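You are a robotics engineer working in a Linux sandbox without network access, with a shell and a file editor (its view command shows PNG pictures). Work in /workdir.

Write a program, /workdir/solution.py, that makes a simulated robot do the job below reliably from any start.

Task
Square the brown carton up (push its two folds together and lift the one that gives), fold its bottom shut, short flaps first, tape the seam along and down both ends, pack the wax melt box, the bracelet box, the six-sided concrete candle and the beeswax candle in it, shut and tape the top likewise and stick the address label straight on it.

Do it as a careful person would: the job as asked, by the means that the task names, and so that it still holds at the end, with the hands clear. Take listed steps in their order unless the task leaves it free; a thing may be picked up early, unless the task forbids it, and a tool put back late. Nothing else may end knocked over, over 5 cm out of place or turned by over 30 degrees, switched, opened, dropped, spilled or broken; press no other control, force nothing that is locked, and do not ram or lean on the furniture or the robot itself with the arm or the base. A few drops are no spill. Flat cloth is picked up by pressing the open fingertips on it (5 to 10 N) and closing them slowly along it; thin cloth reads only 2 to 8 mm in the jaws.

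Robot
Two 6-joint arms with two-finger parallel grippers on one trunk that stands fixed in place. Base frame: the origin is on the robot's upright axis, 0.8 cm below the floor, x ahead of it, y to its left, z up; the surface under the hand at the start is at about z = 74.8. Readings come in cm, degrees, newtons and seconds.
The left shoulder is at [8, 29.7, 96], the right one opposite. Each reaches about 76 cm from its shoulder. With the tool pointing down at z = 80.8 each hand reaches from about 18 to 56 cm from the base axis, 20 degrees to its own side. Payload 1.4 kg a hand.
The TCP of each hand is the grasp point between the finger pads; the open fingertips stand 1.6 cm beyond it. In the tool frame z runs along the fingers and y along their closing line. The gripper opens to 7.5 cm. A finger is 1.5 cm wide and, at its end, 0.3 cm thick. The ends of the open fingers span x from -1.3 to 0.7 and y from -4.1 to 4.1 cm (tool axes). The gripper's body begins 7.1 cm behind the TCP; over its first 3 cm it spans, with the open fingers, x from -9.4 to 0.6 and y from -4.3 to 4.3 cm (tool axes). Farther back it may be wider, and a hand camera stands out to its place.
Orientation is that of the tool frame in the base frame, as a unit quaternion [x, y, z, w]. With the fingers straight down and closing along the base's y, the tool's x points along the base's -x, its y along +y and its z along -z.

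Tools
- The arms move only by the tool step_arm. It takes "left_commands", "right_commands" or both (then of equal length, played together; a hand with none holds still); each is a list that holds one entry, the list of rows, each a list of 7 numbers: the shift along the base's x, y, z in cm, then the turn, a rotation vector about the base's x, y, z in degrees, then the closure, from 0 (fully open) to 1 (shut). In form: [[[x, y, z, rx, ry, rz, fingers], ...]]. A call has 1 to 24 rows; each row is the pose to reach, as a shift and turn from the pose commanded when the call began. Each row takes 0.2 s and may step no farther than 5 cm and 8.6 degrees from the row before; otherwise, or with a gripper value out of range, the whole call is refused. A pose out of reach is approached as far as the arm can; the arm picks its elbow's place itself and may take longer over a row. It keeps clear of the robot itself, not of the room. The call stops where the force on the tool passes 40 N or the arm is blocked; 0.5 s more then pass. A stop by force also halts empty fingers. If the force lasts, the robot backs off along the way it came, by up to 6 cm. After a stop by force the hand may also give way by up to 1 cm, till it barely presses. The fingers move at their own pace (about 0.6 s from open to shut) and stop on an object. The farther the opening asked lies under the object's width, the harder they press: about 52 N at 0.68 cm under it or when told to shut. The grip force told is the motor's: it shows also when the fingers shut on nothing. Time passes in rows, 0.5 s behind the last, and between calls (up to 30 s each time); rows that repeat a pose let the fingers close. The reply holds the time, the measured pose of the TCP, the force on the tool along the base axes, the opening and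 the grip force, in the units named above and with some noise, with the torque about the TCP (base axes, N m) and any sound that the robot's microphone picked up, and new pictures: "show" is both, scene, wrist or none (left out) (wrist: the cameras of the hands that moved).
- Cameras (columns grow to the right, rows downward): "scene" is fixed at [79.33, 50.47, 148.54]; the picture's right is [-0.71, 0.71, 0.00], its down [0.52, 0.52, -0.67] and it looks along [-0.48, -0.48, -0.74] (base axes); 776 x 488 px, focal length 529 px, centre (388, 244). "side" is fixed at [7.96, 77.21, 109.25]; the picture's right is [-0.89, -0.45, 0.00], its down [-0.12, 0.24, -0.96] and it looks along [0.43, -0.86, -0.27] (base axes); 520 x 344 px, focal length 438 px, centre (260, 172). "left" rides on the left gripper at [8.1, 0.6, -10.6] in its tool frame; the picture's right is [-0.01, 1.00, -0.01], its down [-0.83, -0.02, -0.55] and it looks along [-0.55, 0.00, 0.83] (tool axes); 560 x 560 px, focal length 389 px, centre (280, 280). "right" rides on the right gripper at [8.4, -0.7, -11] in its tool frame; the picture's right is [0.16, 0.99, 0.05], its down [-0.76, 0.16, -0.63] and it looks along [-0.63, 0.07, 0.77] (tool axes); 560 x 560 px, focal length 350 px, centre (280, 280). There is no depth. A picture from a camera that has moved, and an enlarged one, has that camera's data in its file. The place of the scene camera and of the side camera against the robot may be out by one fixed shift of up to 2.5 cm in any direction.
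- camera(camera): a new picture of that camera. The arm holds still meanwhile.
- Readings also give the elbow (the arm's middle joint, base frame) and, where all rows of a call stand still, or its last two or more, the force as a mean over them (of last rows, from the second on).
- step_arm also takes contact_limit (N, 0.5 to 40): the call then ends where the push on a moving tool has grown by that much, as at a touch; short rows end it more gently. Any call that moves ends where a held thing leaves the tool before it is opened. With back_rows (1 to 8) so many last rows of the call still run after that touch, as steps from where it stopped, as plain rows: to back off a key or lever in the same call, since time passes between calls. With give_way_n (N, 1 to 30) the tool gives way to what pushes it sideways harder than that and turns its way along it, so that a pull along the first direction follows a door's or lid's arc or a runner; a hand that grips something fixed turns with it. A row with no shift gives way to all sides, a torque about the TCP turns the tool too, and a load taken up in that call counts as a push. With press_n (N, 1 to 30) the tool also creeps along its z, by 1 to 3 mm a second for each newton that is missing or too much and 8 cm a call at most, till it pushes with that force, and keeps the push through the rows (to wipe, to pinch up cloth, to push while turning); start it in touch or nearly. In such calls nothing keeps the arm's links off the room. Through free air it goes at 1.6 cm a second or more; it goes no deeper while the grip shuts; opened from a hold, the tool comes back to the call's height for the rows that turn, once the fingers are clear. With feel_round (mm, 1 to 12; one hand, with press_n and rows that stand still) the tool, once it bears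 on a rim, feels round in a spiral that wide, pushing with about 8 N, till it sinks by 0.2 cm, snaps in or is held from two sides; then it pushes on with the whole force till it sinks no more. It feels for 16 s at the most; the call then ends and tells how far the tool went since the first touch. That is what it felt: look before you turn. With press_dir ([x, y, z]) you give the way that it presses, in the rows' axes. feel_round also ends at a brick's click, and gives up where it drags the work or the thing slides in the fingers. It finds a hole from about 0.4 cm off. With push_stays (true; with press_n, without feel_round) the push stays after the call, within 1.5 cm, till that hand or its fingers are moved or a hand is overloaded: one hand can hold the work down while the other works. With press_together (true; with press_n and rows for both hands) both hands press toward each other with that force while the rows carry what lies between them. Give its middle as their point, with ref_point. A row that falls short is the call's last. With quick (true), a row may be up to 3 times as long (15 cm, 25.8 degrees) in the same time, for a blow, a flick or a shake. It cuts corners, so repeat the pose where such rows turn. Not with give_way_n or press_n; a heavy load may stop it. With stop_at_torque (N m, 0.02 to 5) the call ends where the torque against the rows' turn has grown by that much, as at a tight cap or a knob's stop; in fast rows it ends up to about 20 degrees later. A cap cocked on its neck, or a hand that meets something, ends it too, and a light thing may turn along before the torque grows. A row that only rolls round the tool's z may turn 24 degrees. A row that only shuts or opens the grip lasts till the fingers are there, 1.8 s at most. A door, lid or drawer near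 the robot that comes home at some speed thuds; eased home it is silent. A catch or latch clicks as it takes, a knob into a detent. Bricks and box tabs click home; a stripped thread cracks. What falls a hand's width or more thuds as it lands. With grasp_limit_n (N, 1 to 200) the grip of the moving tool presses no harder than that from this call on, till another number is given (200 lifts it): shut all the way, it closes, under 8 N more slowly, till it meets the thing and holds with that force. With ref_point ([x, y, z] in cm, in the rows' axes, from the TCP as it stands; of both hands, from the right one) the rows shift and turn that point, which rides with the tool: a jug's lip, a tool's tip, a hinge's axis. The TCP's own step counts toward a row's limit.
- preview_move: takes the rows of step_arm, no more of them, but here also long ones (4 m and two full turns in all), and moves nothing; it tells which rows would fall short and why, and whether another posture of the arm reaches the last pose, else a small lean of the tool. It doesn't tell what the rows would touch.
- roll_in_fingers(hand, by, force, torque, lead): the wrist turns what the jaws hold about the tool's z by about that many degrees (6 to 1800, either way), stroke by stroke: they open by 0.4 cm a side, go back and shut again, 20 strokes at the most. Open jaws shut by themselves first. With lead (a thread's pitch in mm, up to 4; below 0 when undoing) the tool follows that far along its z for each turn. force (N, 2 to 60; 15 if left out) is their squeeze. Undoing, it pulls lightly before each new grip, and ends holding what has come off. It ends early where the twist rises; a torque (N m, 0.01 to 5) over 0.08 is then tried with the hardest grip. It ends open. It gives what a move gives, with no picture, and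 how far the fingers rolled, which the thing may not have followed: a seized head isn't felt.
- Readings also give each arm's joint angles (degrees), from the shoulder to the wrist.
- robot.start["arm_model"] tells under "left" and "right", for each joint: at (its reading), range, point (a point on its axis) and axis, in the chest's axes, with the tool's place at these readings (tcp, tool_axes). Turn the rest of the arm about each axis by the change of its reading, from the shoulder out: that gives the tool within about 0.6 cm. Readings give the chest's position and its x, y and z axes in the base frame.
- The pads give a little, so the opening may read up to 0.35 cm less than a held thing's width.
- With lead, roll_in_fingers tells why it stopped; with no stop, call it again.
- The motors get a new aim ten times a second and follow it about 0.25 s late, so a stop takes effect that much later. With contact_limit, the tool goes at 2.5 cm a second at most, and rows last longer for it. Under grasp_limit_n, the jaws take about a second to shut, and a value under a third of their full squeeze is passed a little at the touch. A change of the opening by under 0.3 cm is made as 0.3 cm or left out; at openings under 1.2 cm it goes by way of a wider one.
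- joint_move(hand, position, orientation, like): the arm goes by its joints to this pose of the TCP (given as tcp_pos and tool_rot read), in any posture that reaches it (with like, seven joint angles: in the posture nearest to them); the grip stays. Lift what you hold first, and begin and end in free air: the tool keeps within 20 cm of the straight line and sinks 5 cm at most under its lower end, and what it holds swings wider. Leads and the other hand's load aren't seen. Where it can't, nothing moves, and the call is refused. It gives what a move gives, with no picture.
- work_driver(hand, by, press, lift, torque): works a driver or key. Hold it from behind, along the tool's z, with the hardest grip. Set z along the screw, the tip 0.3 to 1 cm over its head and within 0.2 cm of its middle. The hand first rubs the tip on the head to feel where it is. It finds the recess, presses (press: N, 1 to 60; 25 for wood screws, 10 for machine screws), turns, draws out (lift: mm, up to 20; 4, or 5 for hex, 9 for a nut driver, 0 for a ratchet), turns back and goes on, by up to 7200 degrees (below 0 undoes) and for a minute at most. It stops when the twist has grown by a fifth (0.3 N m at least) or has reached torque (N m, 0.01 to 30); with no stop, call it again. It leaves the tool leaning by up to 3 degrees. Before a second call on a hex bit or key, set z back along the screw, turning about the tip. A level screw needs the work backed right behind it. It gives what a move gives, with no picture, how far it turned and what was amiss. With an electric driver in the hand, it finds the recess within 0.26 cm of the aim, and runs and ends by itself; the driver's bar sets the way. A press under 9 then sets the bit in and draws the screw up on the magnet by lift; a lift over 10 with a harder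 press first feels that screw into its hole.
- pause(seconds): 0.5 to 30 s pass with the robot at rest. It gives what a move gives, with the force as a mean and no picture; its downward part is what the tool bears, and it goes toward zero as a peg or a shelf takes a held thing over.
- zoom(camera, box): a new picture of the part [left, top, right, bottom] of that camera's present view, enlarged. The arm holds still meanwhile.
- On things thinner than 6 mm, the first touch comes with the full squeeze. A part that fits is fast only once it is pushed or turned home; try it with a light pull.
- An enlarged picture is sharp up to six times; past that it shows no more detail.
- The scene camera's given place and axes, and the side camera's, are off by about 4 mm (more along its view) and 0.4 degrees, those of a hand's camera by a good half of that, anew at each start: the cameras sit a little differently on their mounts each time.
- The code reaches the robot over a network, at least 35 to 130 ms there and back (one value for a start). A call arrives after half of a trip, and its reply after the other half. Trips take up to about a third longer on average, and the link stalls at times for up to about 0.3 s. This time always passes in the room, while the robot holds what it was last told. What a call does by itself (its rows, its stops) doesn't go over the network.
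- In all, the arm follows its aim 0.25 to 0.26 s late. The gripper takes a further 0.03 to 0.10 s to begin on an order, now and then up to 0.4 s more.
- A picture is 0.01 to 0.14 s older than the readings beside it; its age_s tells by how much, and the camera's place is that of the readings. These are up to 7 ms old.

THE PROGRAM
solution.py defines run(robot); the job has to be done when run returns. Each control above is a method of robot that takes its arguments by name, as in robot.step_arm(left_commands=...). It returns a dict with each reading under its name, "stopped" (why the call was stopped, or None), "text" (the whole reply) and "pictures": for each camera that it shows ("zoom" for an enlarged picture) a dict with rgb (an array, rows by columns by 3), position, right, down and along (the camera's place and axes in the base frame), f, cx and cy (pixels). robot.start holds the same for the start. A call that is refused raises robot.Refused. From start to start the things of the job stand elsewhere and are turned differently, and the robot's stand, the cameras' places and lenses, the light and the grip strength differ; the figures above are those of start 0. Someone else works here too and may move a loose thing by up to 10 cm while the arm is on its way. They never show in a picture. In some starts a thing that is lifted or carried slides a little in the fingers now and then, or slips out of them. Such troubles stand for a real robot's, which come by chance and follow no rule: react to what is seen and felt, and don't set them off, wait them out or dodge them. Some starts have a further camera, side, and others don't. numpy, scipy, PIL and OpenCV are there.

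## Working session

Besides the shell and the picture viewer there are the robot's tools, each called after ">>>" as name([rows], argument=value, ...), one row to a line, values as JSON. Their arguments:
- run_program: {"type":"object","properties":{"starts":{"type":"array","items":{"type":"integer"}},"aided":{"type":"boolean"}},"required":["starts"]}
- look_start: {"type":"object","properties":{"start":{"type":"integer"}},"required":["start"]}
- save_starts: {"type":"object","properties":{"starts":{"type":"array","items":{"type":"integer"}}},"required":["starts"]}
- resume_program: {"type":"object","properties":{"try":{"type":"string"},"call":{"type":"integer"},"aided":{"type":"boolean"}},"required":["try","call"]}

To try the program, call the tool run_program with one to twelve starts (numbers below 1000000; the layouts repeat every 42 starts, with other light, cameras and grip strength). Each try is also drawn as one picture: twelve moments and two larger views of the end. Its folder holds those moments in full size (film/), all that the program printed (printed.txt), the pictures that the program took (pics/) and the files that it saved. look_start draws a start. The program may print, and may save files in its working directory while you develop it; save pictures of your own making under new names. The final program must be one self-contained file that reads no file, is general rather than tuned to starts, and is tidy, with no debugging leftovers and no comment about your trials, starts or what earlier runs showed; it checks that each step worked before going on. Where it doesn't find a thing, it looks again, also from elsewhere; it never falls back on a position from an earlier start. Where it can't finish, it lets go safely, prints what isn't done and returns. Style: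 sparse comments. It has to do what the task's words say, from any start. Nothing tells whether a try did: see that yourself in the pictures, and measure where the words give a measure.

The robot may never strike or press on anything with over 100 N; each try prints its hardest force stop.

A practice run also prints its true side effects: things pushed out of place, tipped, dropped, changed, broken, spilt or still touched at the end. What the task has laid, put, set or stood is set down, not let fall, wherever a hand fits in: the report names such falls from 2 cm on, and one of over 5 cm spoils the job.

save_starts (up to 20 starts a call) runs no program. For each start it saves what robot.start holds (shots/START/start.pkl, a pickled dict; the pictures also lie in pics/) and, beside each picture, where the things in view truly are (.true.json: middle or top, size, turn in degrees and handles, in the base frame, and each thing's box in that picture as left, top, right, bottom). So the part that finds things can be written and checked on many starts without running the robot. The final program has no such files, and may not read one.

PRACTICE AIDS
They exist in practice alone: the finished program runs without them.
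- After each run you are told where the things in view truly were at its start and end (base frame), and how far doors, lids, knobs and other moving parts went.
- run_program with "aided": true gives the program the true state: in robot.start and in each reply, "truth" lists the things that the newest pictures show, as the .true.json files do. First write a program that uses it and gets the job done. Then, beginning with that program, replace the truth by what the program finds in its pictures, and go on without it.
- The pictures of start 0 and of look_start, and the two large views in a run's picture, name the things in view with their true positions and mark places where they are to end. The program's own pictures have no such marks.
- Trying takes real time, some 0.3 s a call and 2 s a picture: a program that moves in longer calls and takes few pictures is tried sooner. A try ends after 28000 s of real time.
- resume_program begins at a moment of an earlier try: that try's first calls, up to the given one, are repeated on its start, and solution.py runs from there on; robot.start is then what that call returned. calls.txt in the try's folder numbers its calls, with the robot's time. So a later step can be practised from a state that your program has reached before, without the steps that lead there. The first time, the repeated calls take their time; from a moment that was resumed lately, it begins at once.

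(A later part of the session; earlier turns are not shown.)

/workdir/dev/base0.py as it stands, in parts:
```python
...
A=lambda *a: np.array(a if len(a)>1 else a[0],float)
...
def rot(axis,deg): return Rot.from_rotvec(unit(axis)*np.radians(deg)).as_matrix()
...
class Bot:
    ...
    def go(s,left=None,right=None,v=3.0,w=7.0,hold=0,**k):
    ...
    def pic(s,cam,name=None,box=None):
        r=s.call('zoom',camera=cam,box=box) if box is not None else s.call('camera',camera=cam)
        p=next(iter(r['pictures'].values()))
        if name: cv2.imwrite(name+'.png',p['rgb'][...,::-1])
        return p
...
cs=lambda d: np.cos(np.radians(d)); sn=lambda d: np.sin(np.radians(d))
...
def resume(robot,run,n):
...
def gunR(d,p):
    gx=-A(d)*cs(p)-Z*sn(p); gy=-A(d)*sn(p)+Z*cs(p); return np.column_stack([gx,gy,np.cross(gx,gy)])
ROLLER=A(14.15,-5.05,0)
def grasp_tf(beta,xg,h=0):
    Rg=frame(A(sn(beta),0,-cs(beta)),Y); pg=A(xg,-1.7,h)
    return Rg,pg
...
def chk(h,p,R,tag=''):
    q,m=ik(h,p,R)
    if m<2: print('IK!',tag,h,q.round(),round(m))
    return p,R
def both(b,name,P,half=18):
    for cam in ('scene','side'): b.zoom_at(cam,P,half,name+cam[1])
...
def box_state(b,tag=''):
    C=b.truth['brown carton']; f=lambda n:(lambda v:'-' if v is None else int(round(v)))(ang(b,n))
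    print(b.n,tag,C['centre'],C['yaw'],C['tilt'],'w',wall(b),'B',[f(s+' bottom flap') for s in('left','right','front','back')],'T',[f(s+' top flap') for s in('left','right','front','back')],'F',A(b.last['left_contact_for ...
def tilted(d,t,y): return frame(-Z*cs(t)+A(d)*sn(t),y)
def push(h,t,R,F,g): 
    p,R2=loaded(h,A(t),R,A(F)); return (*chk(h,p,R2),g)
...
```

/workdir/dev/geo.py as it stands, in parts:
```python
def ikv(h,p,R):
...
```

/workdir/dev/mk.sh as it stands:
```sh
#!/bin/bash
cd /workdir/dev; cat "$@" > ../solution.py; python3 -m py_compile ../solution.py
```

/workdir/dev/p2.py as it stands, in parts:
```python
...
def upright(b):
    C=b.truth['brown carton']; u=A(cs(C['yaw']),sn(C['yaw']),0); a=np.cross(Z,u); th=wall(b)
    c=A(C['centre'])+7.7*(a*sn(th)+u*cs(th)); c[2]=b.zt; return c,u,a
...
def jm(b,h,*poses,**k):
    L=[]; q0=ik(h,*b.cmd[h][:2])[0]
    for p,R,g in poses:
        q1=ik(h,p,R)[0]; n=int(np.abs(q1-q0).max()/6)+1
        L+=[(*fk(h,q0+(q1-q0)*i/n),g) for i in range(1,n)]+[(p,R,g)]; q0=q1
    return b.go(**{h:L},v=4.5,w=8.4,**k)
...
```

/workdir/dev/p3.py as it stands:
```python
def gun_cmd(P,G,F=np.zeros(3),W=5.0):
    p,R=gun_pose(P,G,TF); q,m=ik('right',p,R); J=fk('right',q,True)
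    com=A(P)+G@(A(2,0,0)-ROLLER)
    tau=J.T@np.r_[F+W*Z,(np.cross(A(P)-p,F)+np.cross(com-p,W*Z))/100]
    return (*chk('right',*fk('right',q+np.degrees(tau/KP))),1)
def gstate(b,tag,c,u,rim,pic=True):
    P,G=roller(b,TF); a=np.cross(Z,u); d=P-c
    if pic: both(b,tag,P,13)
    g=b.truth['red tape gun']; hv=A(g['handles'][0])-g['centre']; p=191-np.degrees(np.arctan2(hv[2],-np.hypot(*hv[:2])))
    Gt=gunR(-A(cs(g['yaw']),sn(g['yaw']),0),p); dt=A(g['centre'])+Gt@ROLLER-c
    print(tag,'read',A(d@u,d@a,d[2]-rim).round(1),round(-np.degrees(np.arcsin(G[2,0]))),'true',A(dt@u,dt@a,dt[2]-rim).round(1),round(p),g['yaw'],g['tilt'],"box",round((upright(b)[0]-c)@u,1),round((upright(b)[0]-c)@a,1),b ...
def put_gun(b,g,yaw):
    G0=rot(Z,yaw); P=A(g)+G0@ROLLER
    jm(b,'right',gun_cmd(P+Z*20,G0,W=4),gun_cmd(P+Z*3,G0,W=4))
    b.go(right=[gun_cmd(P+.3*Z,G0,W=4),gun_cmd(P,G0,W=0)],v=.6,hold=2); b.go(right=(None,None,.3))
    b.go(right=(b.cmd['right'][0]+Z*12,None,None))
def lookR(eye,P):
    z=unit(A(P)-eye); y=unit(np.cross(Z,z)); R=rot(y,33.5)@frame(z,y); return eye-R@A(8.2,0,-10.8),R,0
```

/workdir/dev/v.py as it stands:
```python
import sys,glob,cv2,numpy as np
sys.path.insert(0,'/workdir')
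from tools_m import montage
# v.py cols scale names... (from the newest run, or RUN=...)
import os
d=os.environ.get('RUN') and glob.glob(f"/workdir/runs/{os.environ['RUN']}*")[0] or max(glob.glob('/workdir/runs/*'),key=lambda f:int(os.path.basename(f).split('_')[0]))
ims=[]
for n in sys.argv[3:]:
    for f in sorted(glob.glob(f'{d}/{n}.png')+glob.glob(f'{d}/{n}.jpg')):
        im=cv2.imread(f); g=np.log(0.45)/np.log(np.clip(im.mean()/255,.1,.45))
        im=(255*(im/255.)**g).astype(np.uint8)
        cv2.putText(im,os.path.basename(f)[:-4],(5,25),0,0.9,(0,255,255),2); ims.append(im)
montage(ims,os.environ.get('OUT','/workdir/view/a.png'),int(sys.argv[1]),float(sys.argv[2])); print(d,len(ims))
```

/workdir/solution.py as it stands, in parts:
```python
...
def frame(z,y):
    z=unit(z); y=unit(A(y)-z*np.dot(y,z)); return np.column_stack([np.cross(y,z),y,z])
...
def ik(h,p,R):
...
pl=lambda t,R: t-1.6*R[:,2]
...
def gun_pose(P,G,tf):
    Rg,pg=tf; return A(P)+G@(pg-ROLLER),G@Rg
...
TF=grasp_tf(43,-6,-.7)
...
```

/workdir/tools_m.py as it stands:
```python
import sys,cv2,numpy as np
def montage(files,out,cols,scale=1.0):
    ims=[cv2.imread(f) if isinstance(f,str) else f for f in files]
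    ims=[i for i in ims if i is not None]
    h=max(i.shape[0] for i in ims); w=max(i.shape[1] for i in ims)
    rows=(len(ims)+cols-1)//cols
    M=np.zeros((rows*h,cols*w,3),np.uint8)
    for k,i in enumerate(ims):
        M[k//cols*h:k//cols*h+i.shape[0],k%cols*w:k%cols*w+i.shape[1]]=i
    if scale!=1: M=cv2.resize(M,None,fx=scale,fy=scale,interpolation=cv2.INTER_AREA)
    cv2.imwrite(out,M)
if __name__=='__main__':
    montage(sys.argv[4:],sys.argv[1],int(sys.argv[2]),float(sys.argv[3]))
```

View /workdir/view/a.png

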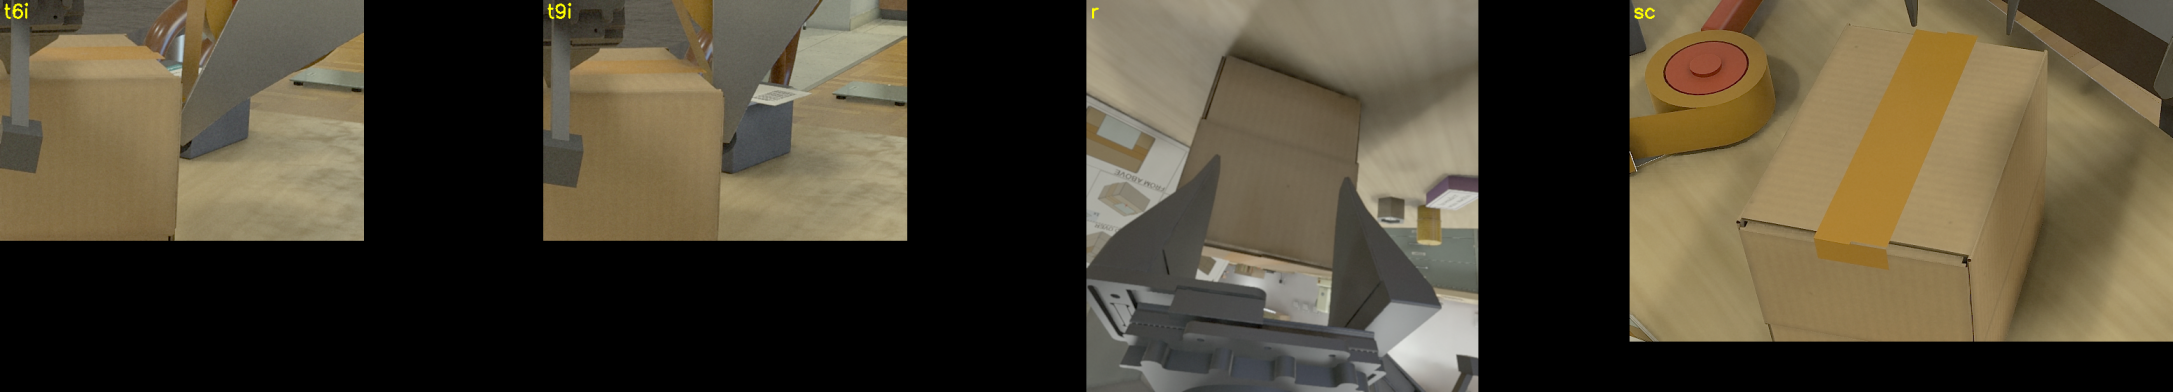

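```bash
cd /workdir; cat > dev/e15.py <<'E'
def run(robot):
    b=resume(robot,'042',104); b.zt=74.8; rim=18.4
    c,u,a=upright(b)
    G=lambda s,z,p,Fs=0,Fz=0:gun_cmd(c+s*u+(rim+z+.3)*Z,gunR(u,p),Fs*u-Fz*Z,4)
    L=lambda s,z,F=0,t=75,sl=1.5,g=1:push('left',c+(s-7.6)*a+(rim+z)*Z+sl*u,tilted(a,t,-u),-F*Z,g)
    def st(tag,*L,pic=False,**k):
        r=b.go(right=[G(*x) for x in L],v=.4,w=3,hold=3,**k); gstate(b,tag,c,u,rim,pic)
    st('t0',(9.5,1.3,25,0,6))
    b.go(left=[L(2,1.5,0,60,-1),L(2,1.5,0,25,1),L(2,.2,18,25,1)],v=1,hold=1); box_state(b,'left')
    st('t1',(10.7,1.3,25,0,5))
    st('t2',(12.4,.9,25,0,1))
    st('t3',(12.2,-.3,25,0,0))
    st('t4',(11.8,-.6,25,-6,1))
    st('t5',(11.8,-2,25,-8,2))
    st('t6',(11.8,-5,25,-8,3),pic=True)
    st('t7',(11.8,-5,40,-8,2))
    st('t8',(11.8,-5,50,-7,2))
    st('t9',(12.2,-5,58,-6,2))
    st('ta',(12.8,-5,66,-5,2),pic=True)
    st('tb',(15,-5,55))
    st('tc',(18,2,48))
    put_gun(b,[40.4,-32.9,77.7],29); box_state(b)
    b.go(left=(b.cmd['left'][0]+Z*6-a*9,None,None))
    p,R,g=lookR(A(19,-17,95),c+10*u+12*Z); jm(b,'right',(*chk('right',p,R),g),hold=2)
    b.pic('right','r'); both(b,'s',c+Z*12,20)
E
dev/mk.sh base0.py geo.py p1.py p2.py p3.py e15.py
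```

```text
(no output)
```

>>> resume_program(try="042_start0", call=104, aided=true)

```text
start 0: the program ran to its end; ended at 382 s after 28 calls; force stops 0; side effects: none; picture: runs/046_start0/film.png
truly, at the start (base frame, cm): brown carton middle [42.5, 2.2, 75.0], turned -105.0 degrees; wax melt box middle [27.2, 27.2, 76.1], turned -126.0 degrees; brown carton inside top [37.9, 3.4, 82.6], turned -105.0 degrees; bracelet box middle [52.2, 29.0, 76.2], turned 141.0 degrees; six-sided concrete candle middle [38.9, 31.5, 77.0], turned 159.0 degrees; beeswax candle middle [33.1, 36.9, 78.6], turned -90.0 degrees; address label middle [43.3, -48.4, 82.3], turned -105.0 degrees; brown carton back bottom flap middle [29.7, -9.9, 75.9], turned to 0.0 degrees (shut 90.0, open 0.0); brown carton right bottom flap middle [29.3, -12.9, 75.2], turned to -0.0 degrees (shut 90.0, open 0.0); brown carton back wall middle [38.6, -12.3, 75.9], turned to 178.0 degrees (shut 90.0, open 0.0); brown carton front bottom flap middle [33.7, 4.5, 75.0], turned to 0.0 degrees (shut 90.0, open 0.0); brown carton left bottom flap middle [34.8, 7.4, 75.6], turned to 0.0 degrees (shut 90.0, open 0.0); brown carton left wall middle [43.3, 5.1, 75.6], turned to 2.0 degrees (shut 90.0, open 0.0); brown carton back top flap middle [47.4, -14.7, 75.9], turned to 0.0 degrees (shut 90.0, open 0.0); brown carton front top flap middle [51.3, -0.2, 75.0], turned to 0.0 degrees (shut 90.0, open 0.0); brown carton left top flap middle [51.7, 2.8, 75.6], turned to 0.0 degrees (shut 90.0, open 0.0)
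truly, at the end (base frame, cm): brown carton middle [40.2, 5.8, 87.7], turned -148.0 degrees; wax melt box middle [27.2, 27.2, 76.1], turned -126.0 degrees; brown carton inside top [44.3, -0.7, 92.4], turned -148.0 degrees; bracelet box middle [52.8, 29.5, 76.2], turned 143.0 degrees; six-sided concrete candle middle [38.9, 31.5, 77.0], turned 159.0 degrees; beeswax candle middle [33.1, 36.9, 78.6], turned -90.0 degrees; address label middle [43.3, -48.4, 82.3], turned -105.0 degrees; brown carton right wall middle [35.4, -6.3, 87.7], turned to 91.2 degrees (shut 90.0, open 0.0); brown carton right bottom flap middle [38.6, -4.2, 92.6], turned to 90.0 degrees (shut 90.0, open 0.0); brown carton right top flap middle [35.4, -6.3, 78.9], turned to 0.0 degrees (shut 90.0, open 0.0); brown carton front bottom flap middle [42.2, 2.5, 93.0], turned to 90.3 degrees (shut 90.0, open 0.0); brown carton back bottom flap middle [46.6, -3.9, 93.0], turned to 90.1 degrees (shut 90.0, open 0.0); brown carton back wall middle [48.7, -7.1, 87.7], turned to 88.8 degrees (shut 90.0, open 0.0); brown carton left bottom flap middle [50.3, 2.9, 92.6], turned to 90.0 degrees (shut 90.0, open 0.0); brown carton front top flap middle [40.3, 5.7, 78.5], turned to 1.1 degrees (shut 90.0, open 0.0); brown carton back top flap middle [48.6, -7.0, 78.5], turned to 1.6 degrees (shut 90.0, open 0.0)
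truly, parts that move: brown carton back bottom flap turns from 90 (shut) to 0 (open) degrees: 0 at the start, 0 to 90.3 on the way, 90.1 at the end; brown carton right bottom flap turns from 90 (shut) to 0 (open) degrees: -0 at the start, -0 to 90 on the way, 90 at the end; brown carton back wall turns from 90 (shut) to 0 (open) degrees: 178 at the start, 88.8 to 178 on the way, 88.8 at the end; brown carton front bottom flap turns from 90 (shut) to 0 (open) degrees: 0 at the start, 0 to 90.3 on the way, 90.3 at the end; brown carton left bottom flap turns from 90 (shut) to 0 (open) degrees: 0 at the start, 0 to 90 on the way, 90 at the end; brown carton left wall turns from 90 (shut) to 0 (open) degrees: 2 at the start, 2 to 91.2 on the way, 91.2 at the end; brown carton back top flap turns from 90 (shut) to 0 (open) degrees: 0 at the start, 0 to 1.6 on the way, 1.6 at the end; brown carton front top flap turns from 90 (shut) to 0 (open) degrees: 0 at the start, -4.5 to 1.7 on the way, 1.1 at the end
105 !! heard rip, rip, rip
106 !! heard rip
t0 read [ 9.7 -0.   1.1] 26 true [9.4 0.2 1.1] 24 30.0 88 box 0.0 0.0 -149.0 F [-3.  1.  3.]
107 left [39.7, 6.5, 87.7] -149.0 90 w 91.1 B [90, 90, 90, 90] T ['-', '-', -1, '-'] F [-1.  1. 23.] [ 3. -1.  3.]
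t1 read [11.  -0.2  1.1] 26 true [10.7  0.1  1. ] 24 30.0 88 box -0.1 0.5 -149.0 F [-0.  2.  2.]
t2 read [13.  -0.  -0.2] 27 true [12.8  0.4 -0.6] 26 29.0 87 box 0.0 0.6 -149.0 F [ 0. -3. -6.]
t3 read [12.6  0.  -0.8] 26 true [12.4  0.5 -1.3] 26 29.0 87 box 0.0 0.6 -149.0 F [ 2.  1. -0.]
111 !! heard rip
t4 read [12.1  0.1 -0.8] 26 true [12.2  0.6 -1.6] 26 29.0 87 box 0.0 0.6 -149.0 F [ 5.  4. -1.]
112 !! heard rip
t5 read [12.1  0.  -2.2] 26 true [12.1  0.5 -2.9] 26 29.0 87 box 0.0 0.6 -149.0 F [ 6.  2. -0.]
IK!  right [ -3. -33. 154.  32.  17.  39.] -4
113 !! heard rip
t6 read [12.   0.2 -5.4] 26 true [12.1  0.6 -6. ] 26 29.0 87 box -0.1 0.6 -149.0 F [ 4.  5. -2.]
t7 read [11.6  0.3 -5. ] 39 true [12.   0.5 -5.9] 40 29.0 86 box -0.3 0.8 -148.0 F [ 9. -4. -9.]
117 !! heard snap
t8 read [11.5  0.3 -4.8] 49 true [12.1  0.4 -5.7] 50 29.0 86 box -0.3 0.8 -148.0 F [ 11.  -3. -10.]
t9 read [11.7  0.2 -4.8] 57 true [12.3  0.6 -5.5] 58 28.0 87 box -0.2 0.9 -148.0 F [11. -1. -7.]
ta read [12.1 -0.3 -4.4] 64 true [12.7  0.1 -5. ] 65 29.0 88 box -0.2 0.9 -148.0 F [12. -2. -6.]
tb read [15.2  0.3 -5.3] 56 true [15.5  0.4 -5.9] 56 28.0 87 box -0.3 0.9 -148.0 F [-4.  1. -2.]
IK!  right [  1. -25. 114.  87.  27.  42.] -2
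tc read [18.6  0.   1.5] 49 true [18.7  0.1  0.9] 49 29.0 87 box -0.3 0.9 -148.0 F [-1. -0. -6.]
127  [40.1, 6.1, 87.7] -148.0 90 w 91.2 B [90, 90, 90, 90] T ['-', '-', -4, '-'] F [-2.  2. 22.] [ 0.  0. -2.]
```

```bash
cd /workdir; python3 dev/v.py 3 0.7 't?i' 'r'
```

```text
/workdir/runs/046_start0 3
```

View /workdir/view/a.png

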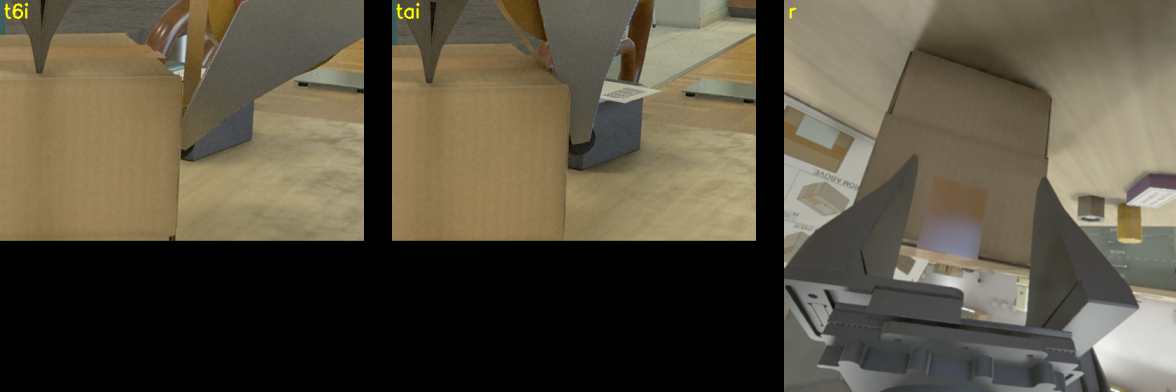

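```bash
cd /workdir
cat > dev/t6.py <<'E'
exec(open('/workdir/dev/base0.py').read()); exec(open('/workdir/dev/geo.py').read())
QHI[2]=156
xs=np.arange(36,53,4); ys=np.arange(-20,21,5); C=A([[(x,y,74.5) for y in ys] for x in xs])
def m(hd,rim,tf,s,z,p):
    d=-A(cs(hd),sn(hd),0); G=gunR(d,p)
    pp=C+s*d+(rim+z)*Z+G@(tf[1]-ROLLER); R=np.broadcast_to(G@tf[0],C.shape[:2]+(3,3))
    return ikv('right',pp,R)[1]
def tot(hd,rim,tf):
    f=np.minimum(m(hd,rim,tf,-13.5,-4,70),m(hd,rim,tf,-12,-2,62))
    f=np.minimum(f,np.max([m(hd,rim,tf,-13.5,2.5,p) for p in (35,45,55)],0))
    n=np.max([np.minimum(m(hd,rim,tf,12.6,1,p),m(hd,rim,tf,11,-5.5,p)) for p in (25,32,40)],0)
    return np.minimum(np.minimum(f,n),m(hd,rim,tf,11,-5,54)),f
for xg in (-4.5,-6):
 for rim in (18.4,11.2):
  for beta in (10,25,35,45,55):
    o=[]
    T=A([tot(hd,rim,grasp_tf(beta,xg,-.7))[0] for hd in range(-30,61,5)])
    for i,x in enumerate(xs):
        k,j=np.unravel_index(T[:,i].argmax(),T[:,i].shape); o.append(f'x{x} y{ys[j]} h{k*5-30} m{T[k,i,j]:.0f}'.ljust(20))
    print(xg,rim,beta,*o)
E
python3 dev/t6.py
```

```text
-4.5 18.4 10 x36 y0 h25 m1        x40 y-5 h15 m-2      x44 y-15 h0 m-1      x48 y-5 h5 m-3       x52 y-20 h-15 m-8   
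-4.5 18.4 25 x36 y-5 h20 m0       x40 y-10 h10 m-2     x44 y-15 h5 m4       x48 y-20 h-5 m-2     x52 y-15 h-10 m-5   
-4.5 18.4 35 x36 y-5 h20 m-1      x40 y-5 h20 m-0      x44 y-15 h5 m3       x48 y-20 h-5 m-0     x52 y-20 h-15 m-5   
-4.5 18.4 45 x36 y-5 h20 m0       x40 y-10 h15 m5      x44 y-15 h5 m2       x48 y-20 h-5 m-2     x52 y-20 h-20 m-6   
-4.5 18.4 55 x36 y-5 h25 m6       x40 y-10 h15 m5      x44 y-20 h0 m6       x48 y-20 h-10 m1     x52 y-20 h-20 m-11  
-4.5 11.2 10 x36 y-5 h20 m2       x40 y-10 h10 m-1     x44 y-20 h-5 m3      x48 y-20 h-5 m1      x52 y-10 h0 m-3     
-4.5 11.2 25 x36 y-5 h25 m-0      x40 y-10 h15 m-2     x44 y-15 h10 m3      x48 y-20 h0 m1       x52 y-5 h0 m-6      
-4.5 11.2 35 x36 y0 h35 m3        x40 y-10 h20 m1      x44 y-15 h15 m-0     x48 y-20 h0 m-5      x52 y-5 h-5 m-8     
-4.5 11.2 45 x36 y-5 h30 m-3      x40 y-5 h30 m2       x44 y-15 h15 m2      x48 y-20 h5 m-1      x52 y-5 h-5 m-6     
-4.5 11.2 55 x36 y0 h40 m-0       x40 y-10 h25 m-1     x44 y-15 h20 m5      x48 y-20 h5 m-5      x52 y-10 h-5 m-9    
-6 18.4 10 x36 y0 h25 m1        x40 y-5 h15 m-1      x44 y-15 h0 m0       x48 y-5 h5 m-4       x52 y-15 h-10 m-9   
-6 18.4 25 x36 y-5 h20 m2       x40 y-10 h10 m0      x44 y-20 h-5 m2      x48 y-20 h-5 m-5     x52 y-15 h-10 m-5   
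-6 18.4 35 x36 y-5 h20 m2       x40 y-10 h10 m0      x44 y-15 h5 m4       x48 y-5 h0 m-3       x52 y-20 h-15 m-4   
-6 18.4 45 x36 y-5 h20 m3       x40 y-10 h10 m2      x44 y-15 h5 m4       x48 y-20 h-10 m-1    x52 y-20 h-20 m-7   
-6 18.4 55 x36 y-5 h20 m5       x40 y-10 h10 m4      x44 y-20 h-5 m5      x48 y-20 h-10 m-0    x52 y-20 h-20 m-13  
-6 11.2 10 x36 y-5 h20 m-1      x40 y-10 h10 m-1     x44 y-10 h10 m2      x48 y-20 h-5 m2      x52 y-10 h0 m-6     
-6 11.2 25 x36 y0 h30 m-1       x40 y-10 h15 m-2     x44 y-10 h15 m-0     x48 y-20 h0 m2       x52 y0 h0 m-7       
-6 11.2 35 x36 y0 h35 m3        x40 y-5 h25 m0       x44 y-15 h10 m0      x48 y-20 h0 m-4      x52 y-5 h-5 m-9     
-6 11.2 45 x36 y0 h35 m-2       x40 y-5 h30 m0       x44 y-15 h15 m-2     x48 y-20 h5 m-2      x52 y-5 h-5 m-7     
-6 11.2 55 x36 y0 h40 m1        x40 y-5 h30 m-1      x44 y-15 h15 m-0     x48 y-20 h5 m-4      x52 y-10 h-5 m-8    
```

```bash
cd /workdir; cat > /tmp/t.py <<'E'
exec(open('/workdir/solution.py').read())
c=A(44.5,.8,74.8); u=-A(cs(30),sn(30),0)
for p in (42,50,55,60,65,70):
    q,m=ik('right',*gun_pose(c-12.5*u+14.4*Z,gunR(u,p),TF)); print(p,q.round(),round(m))
c=A(44,-15,74.8); u=-A(cs(5),sn(5),0)
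for s,z,p in ((-13.5,-4,70),(-13.5,2.5,45),(0,1,45),(12.6,1,25),(12.6,1,35),(11,-5.5,25),(11,-5.5,35),(11,-5,54)):
    q,m=ik('right',*gun_pose(c+s*u+(18.4+z)*Z,gunR(u,p),TF)); print(s,z,p,q.round(),round(m))
E
python3 /tmp/t.py; RUN=041 python3 dev/v.py 1 2 t1i
```

```text
42 [21. 25. 86. 28. 36. 79.] 31
50 [21. 35. 65. 48. 38. 79.] 33
55 [22. 44. 46. 63. 39. 79.] 17
60 [22. 60. 14. 84. 39. 79.] -26
65 [22. 61. 14. 89. 40. 79.] -57
70 [23. 61. 14. 93. 41. 79.] -87
-13.5 -4 70 [ 1. 45. 37. 82. 42. 85.] 3
-13.5 2.5 45 [ 0.  7. 94. 38. 40. 85.] 30
0 1 45 [ -2. -22. 122.  42.  38.  81.] 28
12.6 1 25 [-45. -48. 147. 111.  19. -13.] -26
12.6 1 35 [-23. -56. 138.  77.  25.  50.] 8
11 -5.5 25 [-31. -66. 163.  68.  17.  34.] -13
11 -5.5 35 [-17. -62. 155.  55.  27.  62.] -5
11 -5 54 [ -6. -36. 134.  58.  37.  75.] 16
/workdir/runs/041_start0 1
```

View /workdir/view/a.png

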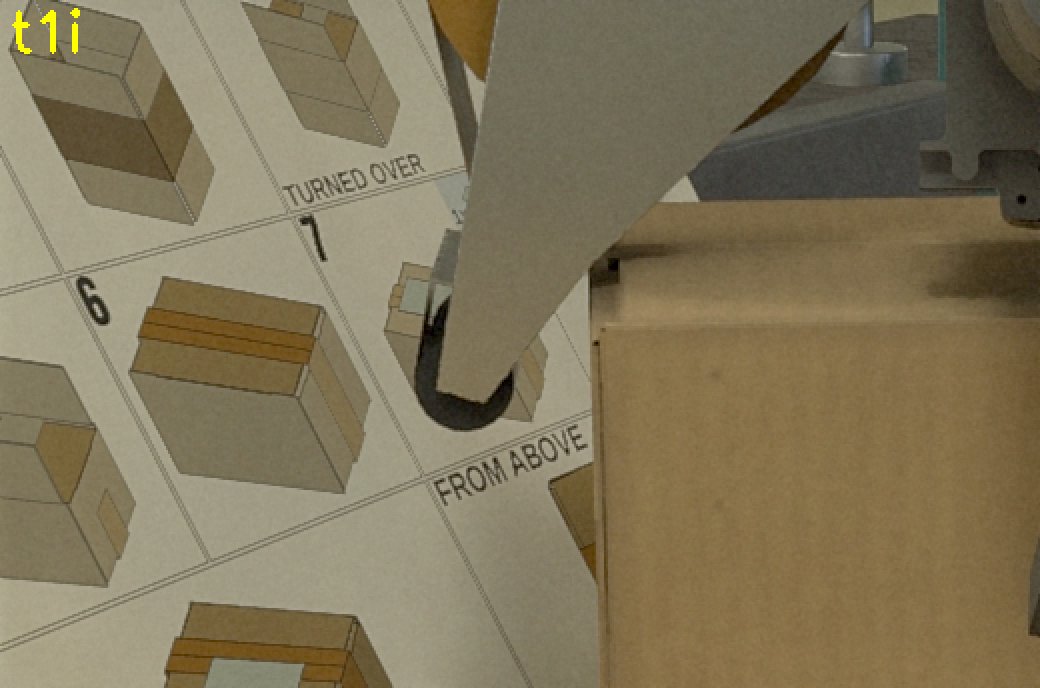

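```bash
cd /workdir; cat > dev/e15.py <<'E'
def run(robot):
    b=resume(robot,'040',94); b.zt=74.8; rim=18.4
    c,u,a=upright(b)
    L=lambda s,z,F=0,t=75,sl=1.5,g=1:push('left',c+(s-7.6)*a+(rim+z)*Z+sl*u,tilted(a,t,-u),-F*Z,g)
    b.go(left=L(9.6,.4,18),v=.5,hold=2); box_state(b); c,u,a=upright(b)
    G=lambda s,z,p,Fs=0,Fz=0,yw=0:gun_cmd(c+s*u+(rim+z+.3)*Z,rot(Z,yw)@gunR(u,p),Fs*u-Fz*Z,4)
    def st(tag,*L,pic=False,**k):
        r=b.go(right=[G(*x) for x in L],v=.5,w=3,hold=2,**k); gstate(b,tag,c,u,rim,pic)
    st('t0',(-13.3,2.5,42),(-13.3,-1,46,0,0,-8),(-13,-3.3,57,0,0,-8))
    st('t1',(-12.1,-3.3,57,7,0,-8),pic=True)
    st('t2',(-12.1,-2,57,7,-2,-8))
    st('t3',(-12,-.3,52,7,-2,-5))
    st('t4',(-11.7,.8,48,5,-1,-2))
    st('t5',(-10.5,1.3,45,1,6),(-6,1.3,45,1,7),pic=True)
E
dev/mk.sh base0.py geo.py p1.py p2.py p3.py e15.py
```

```text
(no output)
```

>>> resume_program(try="040_start0", call=94, aided=true)

```text
start 0: the program ran to its end; ended at 316 s after 11 calls; force stops 0; side effects: parcel carton back bottom is still touched; parcel tape gun is still touched; parcel carton front bottom is still touched; picture: runs/047_start0/film.png
truly, at the start (base frame, cm): brown carton middle [42.5, 2.2, 75.0], turned -105.0 degrees; wax melt box middle [27.2, 27.2, 76.1], turned -126.0 degrees; brown carton inside top [37.9, 3.4, 82.6], turned -105.0 degrees; bracelet box middle [52.2, 29.0, 76.2], turned 141.0 degrees; six-sided concrete candle middle [38.9, 31.5, 77.0], turned 159.0 degrees; beeswax candle middle [33.1, 36.9, 78.6], turned -90.0 degrees; address label middle [43.3, -48.4, 82.3], turned -105.0 degrees; brown carton back bottom flap middle [29.7, -9.9, 75.9], turned to 0.0 degrees (shut 90.0, open 0.0); brown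 carton right bottom flap middle [29.3, -12.9, 75.2], turned to -0.0 degrees (shut 90.0, open 0.0); brown carton back wall middle [38.6, -12.3, 75.9], turned to 178.0 degrees (shut 90.0, open 0.0); brown carton front bottom flap middle [33.7, 4.5, 75.0], turned to 0.0 degrees (shut 90.0, open 0.0); brown carton left bottom flap middle [34.8, 7.4, 75.6], turned to 0.0 degrees (shut 90.0, open 0.0); brown carton left wall middle [43.3, 5.1, 75.6], turned to 2.0 degrees (shut 90.0, open 0.0); brown carton back top flap middle [47.4, -14.7, 75.9], turned to 0.0 degrees (shut 90.0, open 0.0); brown carton front top flap middle [51.3, -0.2, 75.0], turned to 0.0 degrees (shut 90.0, open 0.0); brown carton left top flap middle [51.7, 2.8, 75.6], turned to 0.0 degrees (shut 90.0, open 0.0)
truly, at the end (base frame, cm): brown carton middle [40.3, 7.3, 87.7], turned -149.0 degrees; wax melt box middle [27.2, 27.2, 76.1], turned -126.0 degrees; brown carton inside top [44.3, 0.7, 92.4], turned -149.0 degrees; bracelet box middle [52.8, 29.5, 76.2], turned 143.0 degrees; six-sided concrete candle middle [38.9, 31.5, 77.0], turned 159.0 degrees; beeswax candle middle [33.1, 36.9, 78.6], turned -90.0 degrees; address label middle [43.3, -48.4, 82.3], turned -105.0 degrees; brown carton front bottom flap middle [42.3, 4.0, 93.1], turned to 88.5 degrees (shut 90.0, open 0.0); brown carton back bottom flap middle [46.5, -2.5, 93.0], turned to 90.4 degrees (shut 90.0, open 0.0); brown carton right bottom flap middle [38.5, -2.8, 92.6], turned to 90.4 degrees (shut 90.0, open 0.0); red tape gun middle [45.2, 0.4, 107.5], turned 25.0 degrees; brown carton left bottom flap middle [50.3, 4.3, 92.6], turned to 90.2 degrees (shut 90.0, open 0.0); brown carton back wall middle [48.5, -5.8,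 87.7], turned to 89.5 degrees (shut 90.0, open 0.0); brown carton right wall middle [35.3, -4.8, 87.7], turned to 90.5 degrees (shut 90.0, open 0.0); brown carton left wall middle [53.5, 6.3, 87.7], turned to 90.5 degrees (shut 90.0, open 0.0); brown carton front top flap middle [40.4, 7.1, 78.5], turned to 2.8 degrees (shut 90.0, open 0.0)
truly, parts that move: brown carton back bottom flap turns from 90 (shut) to 0 (open) degrees: 0 at the start, 0 to 90.4 on the way, 90.4 at the end; brown carton right bottom flap turns from 90 (shut) to 0 (open) degrees: -0 at the start, -0 to 90.4 on the way, 90.4 at the end; brown carton back wall turns from 90 (shut) to 0 (open) degrees: 178 at the start, 89.5 to 178 on the way, 89.5 at the end; brown carton front bottom flap turns from 90 (shut) to 0 (open) degrees: 0 at the start, 0 to 88.5 on the way, 88.5 at the end; brown carton left bottom flap turns from 90 (shut) to 0 (open) degrees: 0 at the start, 0 to 90.2 on the way, 90.2 at the end; brown carton left wall turns from 90 (shut) to 0 (open) degrees: 2 at the start, 2 to 90.5 on the way, 90.5 at the end; brown carton back top flap turns from 90 (shut) to 0 (open) degrees: 0 at the start, 0 to 0 on the way, 0 at the end; brown carton front top flap turns from 90 (shut) to 0 (open) degrees: 0 at the start, 0 to 4 on the way, 2.8 at the end
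95  [40.6, 7.5, 87.7] -150.0 90 w 90.5 B [90, 90, 88, 90] T ['-', 0, 4, -2] F [ 1. -1. 17.] [-6. -1. -5.]
t0 read [-13.2  -0.3  -2.3] 56 true [-13.    0.2  -2.9] 56 20.0 88 box 0.0 0.0 -150.0 F [13. -3. -9.]
t1 read [-11.7  -0.8  -3.2] 58 true [-12.3   0.2  -3.4] 56 20.0 88 box 0.2 0.2 -149.0 F [-1. -2. -7.]
100 !! heard rip
t2 read [-11.5  -0.7  -1.1] 57 true [-12.    0.1  -1.4] 56 20.0 88 box 0.2 0.2 -149.0 F [ 5. -3. -9.]
t3 read [-11.3  -1.2   0.3] 53 true [-11.7  -0.4  -0.2] 52 24.0 89 box 0.2 0.2 -149.0 F [-14.   2.  -0.]
102 !! heard rip
t4 read [-10.7  -1.2   1. ] 50 true [-11.   -0.6   0.5] 49 28.0 89 box 0.2 0.2 -149.0 F [-13.   1.   0.]
t5 read [-6.8  0.7  1. ] 44 true [-7.5  1.4  1.1] 42 25.0 86 box 0.2 0.0 -149.0 F [-7.  2.  6.]
```

```bash
cd /workdir; python3 dev/v.py 3 0.7 't1i' 't5c'
```

```text
/workdir/runs/047_start0 2
```

View /workdir/view/a.png

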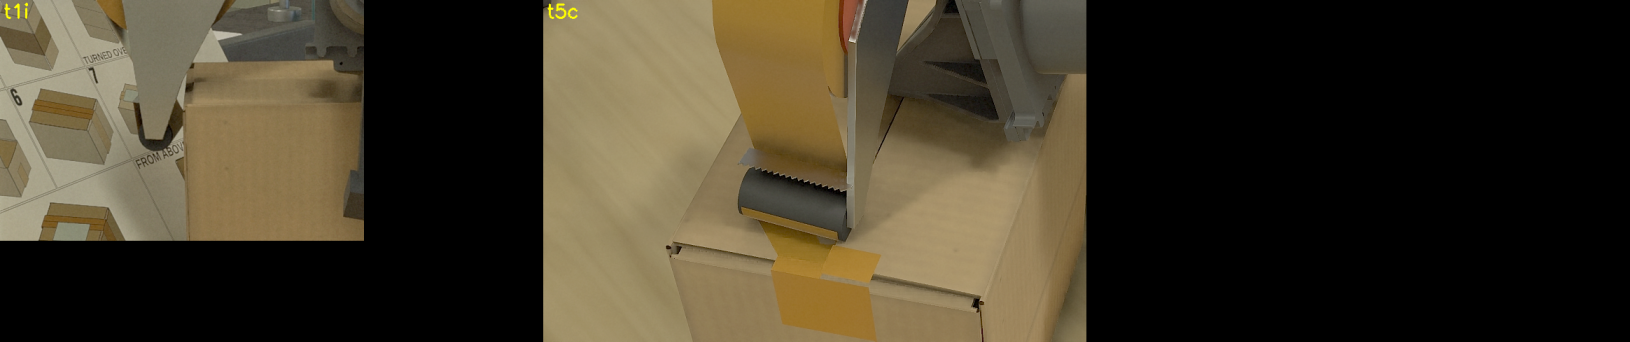

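```bash
cd /workdir
cat > dev/e15.py <<'E'
def run(robot):
    b=resume(robot,'047',103); b.zt=74.8; rim=18.4
    c,u,a=upright(b)
    L=lambda s,z,F=0,t=75,sl=1.5,g=1:push('left',c+(s-7.6)*a+(rim+z)*Z+sl*u,tilted(a,t,-u),-F*Z,g)
    G=lambda s,z,p,Fs=0,Fz=0,yw=0,da=0:gun_cmd(c+s*u+da*a+(rim+z+.3)*Z,rot(Z,yw)@gunR(u,p),Fs*u-Fz*Z,4)
    def st(tag,*L,pic=False,**k):
        r=b.go(right=[G(*x) for x in L],v=.5,w=3,hold=2,**k); gstate(b,tag,c,u,rim,pic)
    st('t0',(-4,1.3,45,1,7),pic=True)
    b.go(left=[L(9.6,1),L(2,1.5,0,60,-1),L(2,1.5,0,25,1),L(2,.2,18,25,1)],v=1.5,hold=1); box_state(b,'left')
    st('t1',(0,1.3,40,1,9,0,-2),pic=True)
    st('t2',(4,1.3,40,1,3,0,-2),pic=True)
    st('t3',(8,1.3,40,1,9,0,0),pic=True)
E
dev/mk.sh base0.py geo.py p1.py p2.py p3.py e15.py
```

```text
(no output)
```

>>> resume_program(try="047_start0", call=103, aided=true)

```text
start 0: the program ran to its end; ended at 334 s after 13 calls; force stops 0; side effects: parcel carton front bottom is still touched; parcel tape gun is still touched; picture: runs/048_start0/film.png
truly, at the start (base frame, cm): brown carton middle [42.5, 2.2, 75.0], turned -105.0 degrees; wax melt box middle [27.2, 27.2, 76.1], turned -126.0 degrees; brown carton inside top [37.9, 3.4, 82.6], turned -105.0 degrees; bracelet box middle [52.2, 29.0, 76.2], turned 141.0 degrees; six-sided concrete candle middle [38.9, 31.5, 77.0], turned 159.0 degrees; beeswax candle middle [33.1, 36.9, 78.6], turned -90.0 degrees; address label middle [43.3, -48.4, 82.3], turned -105.0 degrees; brown carton back bottom flap middle [29.7, -9.9, 75.9], turned to 0.0 degrees (shut 90.0, open 0.0); brown carton right bottom flap middle [29.3, -12.9, 75.2], turned to -0.0 degrees (shut 90.0, open 0.0); brown carton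 back wall middle [38.6, -12.3, 75.9], turned to 178.0 degrees (shut 90.0, open 0.0); brown carton front bottom flap middle [33.7, 4.5, 75.0], turned to 0.0 degrees (shut 90.0, open 0.0); brown carton left bottom flap middle [34.8, 7.4, 75.6], turned to 0.0 degrees (shut 90.0, open 0.0); brown carton left wall middle [43.3, 5.1, 75.6], turned to 2.0 degrees (shut 90.0, open 0.0); brown carton back top flap middle [47.4, -14.7, 75.9], turned to 0.0 degrees (shut 90.0, open 0.0); brown carton front top flap middle [51.3, -0.2, 75.0], turned to 0.0 degrees (shut 90.0, open 0.0); brown carton left top flap middle [51.7, 2.8, 75.6], turned to 0.0 degrees (shut 90.0, open 0.0)
truly, at the end (base frame, cm): brown carton middle [40.8, 6.5, 87.7], turned -149.0 degrees; wax melt box middle [27.2, 27.2, 76.1], turned -126.0 degrees; brown carton inside top [44.8, 0.0, 92.4], turned -149.0 degrees; bracelet box middle [52.8, 29.5, 76.2], turned 143.0 degrees; six-sided concrete candle middle [38.9, 31.5, 77.0], turned 159.0 degrees; beeswax candle middle [33.1, 36.9, 78.6], turned -90.0 degrees; address label middle [43.3, -48.4, 82.3], turned -105.0 degrees; brown carton front bottom flap middle [42.8, 3.3, 93.1], turned to 88.7 degrees (shut 90.0, open 0.0); red tape gun middle [31.5, -8.9, 106.8], turned 9.0 degrees; brown carton right bottom flap middle [39.0, -3.5, 92.6], turned to 90.1 degrees (shut 90.0, open 0.0); brown carton left bottom flap middle [50.7, 3.6, 92.6], turned to 90.0 degrees (shut 90.0, open 0.0); brown carton back bottom flap middle [46.9, -3.2, 93.0], turned to 90.3 degrees (shut 90.0, open 0.0); brown carton right wall middle [35.7, -5.6, 87.7], turned to 90.5 degrees (shut 90.0, open 0.0); brown carton left wall middle [54.0, 5.6, 87.7], turned to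 90.5 degrees (shut 90.0, open 0.0); brown carton front top flap middle [40.6, 6.7, 78.5], turned to -3.3 degrees (shut 90.0, open 0.0); brown carton back wall middle [48.9, -6.5, 87.7], turned to 89.5 degrees (shut 90.0, open 0.0)
truly, parts that move: brown carton back bottom flap turns from 90 (shut) to 0 (open) degrees: 0 at the start, 0 to 90.4 on the way, 90.3 at the end; brown carton right bottom flap turns from 90 (shut) to 0 (open) degrees: -0 at the start, -0 to 90.5 on the way, 90.1 at the end; brown carton back wall turns from 90 (shut) to 0 (open) degrees: 178 at the start, 89.5 to 178 on the way, 89.5 at the end; brown carton front bottom flap turns from 90 (shut) to 0 (open) degrees: 0 at the start, 0 to 88.7 on the way, 88.7 at the end; brown carton left bottom flap turns from 90 (shut) to 0 (open) degrees: 0 at the start, 0 to 90.4 on the way, 90 at the end; brown carton left wall turns from 90 (shut) to 0 (open) degrees: 2 at the start, 2 to 90.5 on the way, 90.5 at the end; brown carton back top flap turns from 90 (shut) to 0 (open) degrees: 0 at the start, 0 to 0 on the way, 0 at the end; brown carton front top flap turns from 90 (shut) to 0 (open) degrees: 0 at the start, -3.3 to 4 on the way, -3.3 at the end
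t0 read [-4.9  0.9  1. ] 44 true [-5.6  1.4  1.1] 42 26.0 86 box 0.0 0.0 -149.0 F [-6.  1.  5.]
107 left [40.6, 6.8, 87.7] -149.0 90 w 90.5 B [90, 90, 89, 90] T ['-', '-', -1, '-'] F [-2.  2. 23.] [-1. -1.  2.]
108 !! heard snap
t1 read [-0.2 -0.5  0.1] 41 true [-0.4  4.1  1.1] 35 7.0 75 box 0.0 0.6 -149.0 F [-4.  5.  5.]
t2 read [ 4.4 -1.9  0.7] 42 true [4.6 2.8 1.2] 38 8.0 77 box 0.0 0.6 -149.0 F [-6.  2.  1.]
t3 read [8.4 0.4 0.2] 41 true [8.2 4.8 1.1] 36 9.0 77 box -0.0 0.9 -149.0 F [-4.  1.  5.]
```

```bash
cd /workdir; python3 dev/v.py 4 0.6 't?c'
```

```text
/workdir/runs/048_start0 4
```

View /workdir/view/a.png

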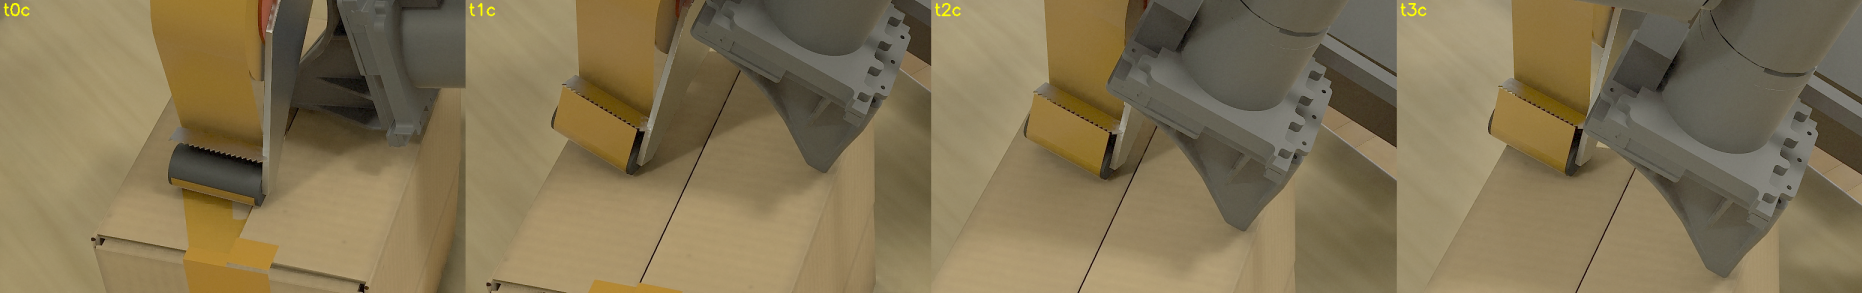

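```bash
cd /workdir
cat > /tmp/t.py <<'E'
exec(open('/workdir/solution.py').read())
for c,hd in (((44.3,-.7),32),((46,3),22),((46,0),22),((48,0),20),((46,3),10)):
  u=-A(cs(hd),sn(hd),0); a=np.cross(Z,u); c=A(*c,74.8)
  for lean in (0,10):
    R0=tilted(a,90-lean,-u)
    print(c[:2],hd,lean,*[ik('left',pl(c-8*a+z*Z,R),R)[0][2:].round() for z,r in ((10.5,-90),(7.7,-90),(17,0),(10.5,90),(7.7,90)) for R in [rot(R0[:,2],r)@R0]])
  for f,d in ((.3,.3),(.45,.3),(.6,.3)):
    R=frame(-a-f*u-d*Z,-a); R=rot(R[:,2],0)@R
    print('  R',f,d,*[ik('right',pl(c+o*a+z*Z,R),R)[0][1:].round() for o,z in ((11,10.5),(7,17),(11,7.7))])
E
python3 /tmp/t.py
```

```text
[44.3 -0.7] 32 0 [ 143. -110.   44.   90.] [ 139. -114.   44.   90.] [157. -88.  51.  -0.] [ 154. -125.   60.  -90.] [ 150. -129.   60.  -90.]
[44.3 -0.7] 32 10 [147. -85.  46.  80.] [144. -91.  46.  80.] [153. -59.  53.  -8.] [ 159. -102.   60.  -96.] [ 156. -109.   60.  -96.]
  R 0.3 0.3 [ 86.  14. 112.  19. -80.] [ 77.  16. 107.  17. -68.] [ 89.  14. 109.  19. -80.]
  R 0.45 0.3 [ 64.  54.  73.  16. -72.] [ 49.  68.  59.  15. -56.] [ 67.  55.  69.  16. -72.]
  R 0.6 0.3 [ 51.  81.  36.  15. -55.] [ 37.  90.  25.  16. -39.] [ 54.  82.  32.  15. -55.]
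[46.  3.] 22 0 [131. -98.  24.  90.] [ 127. -101.   24.   90.] [146. -82.  27.  -0.] [ 148. -116.   31.  -90.] [ 144. -120.   31.  -90.]
[46.  3.] 22 10 [133. -63.  26.  69.] [132. -68.  26.  69.] [142. -45.  30. -18.] [ 152.  -84.   33. -106.] [ 150.  -91.   33. -106.]
  R 0.3 0.3 [ 58.  66.  47.  16. -39.] [ 47.  74.  37.  17. -24.] [ 61.  67.  43.  16. -39.]
  R 0.45 0.3 [ 47.  91.  10.  18. -26.] [ 37.  94.   6.  21. -15.] [ 50.  92.   6.  18. -26.]
  R 0.6 0.3 [ 42. 105. -15.  22. -17.] [ 31. 106. -13.  26.  -9.] [ 46. 105. -20.  22. -17.]
[46.  0.] 22 0 [130. -97.  29.  90.] [ 127. -101.   29.   90.] [145. -82.  33.  -0.] [ 147. -114.   38.  -90.] [ 143. -118.   38.  -90.]
[46.  0.] 22 10 [133. -67.  31.  73.] [131. -72.  31.  73.] [141. -49.  36. -14.] [ 151.  -86.   39. -102.] [ 148.  -93.   39. -102.]
  R 0.3 0.3 [ 62.  60.  63.  16. -52.] [ 48.  70.  50.  16. -35.] [ 65.  61.  59.  16. -52.]
  R 0.45 0.3 [ 48.  87.  24.  16. -37.] [ 37.  93.  16.  19. -23.] [ 51.  88.  19.  16. -37.]
  R 0.6 0.3 [ 41. 104.  -6.  19. -24.] [ 30. 106.  -7.  23. -15.] [ 45. 104. -11.  19. -24.]
[48.  0.] 20 0 [123. -91.  26.  90.] [120. -94.  26.  90.] [138. -78.  29.  -0.] [ 141. -108.   33.  -90.] [ 137. -112.   33.  -90.]
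[48.  0.] 20 10 [125. -59.  28.  71.] [124. -64.  28.  71.] [134. -44.  32. -16.] [ 145.  -79.   35. -105.] [ 143.  -85.   35. -105.]
  R 0.3 0.3 [ 63.  58.  58.  16. -46.] [ 50.  68.  46.  17. -30.] [ 65.  59.  54.  16. -46.]
  R 0.45 0.3 [ 49.  86.  19.  17. -32.] [ 38.  90.  13.  20. -19.] [ 52.  86.  15.  17. -32.]
  R 0.6 0.3 [ 43. 101.  -9.  21. -21.] [ 33. 104.  -9.  24. -12.] [ 47. 102. -14.  21. -21.]
[46.  3.] 10 0 [117. -86.  11.  90.] [114. -89.  11.  90.] [133. -75.  12.  -0.] [ 138. -104.   14.  -90.] [ 134. -108.   14.  -90.]
[46.  3.] 10 10 [116. -28.  15.  48.] [115. -32.  15.  48.] [126. -19.  17. -36.] [ 140.  -51.   17. -125.] [ 138.  -57.   17. -125.]
  R 0.3 0.3 [ 42. 103.  -4.  21.  -6.] [ 33. 103.  -4.  25.   4.] [ 46. 104.  -9.  21.  -6.]
  R 0.45 0.3 [ 37. 116. -27.  27.  -3.] [ 27. 114. -21.  31.   4.] [ 42. 116. -32.  27.  -3.]
  R 0.6 0.3 [ 34. 124. -41.  33.  -1.] [ 24. 122. -32.  39.   4.] [ 40. 124. -47.  33.  -1.]
```

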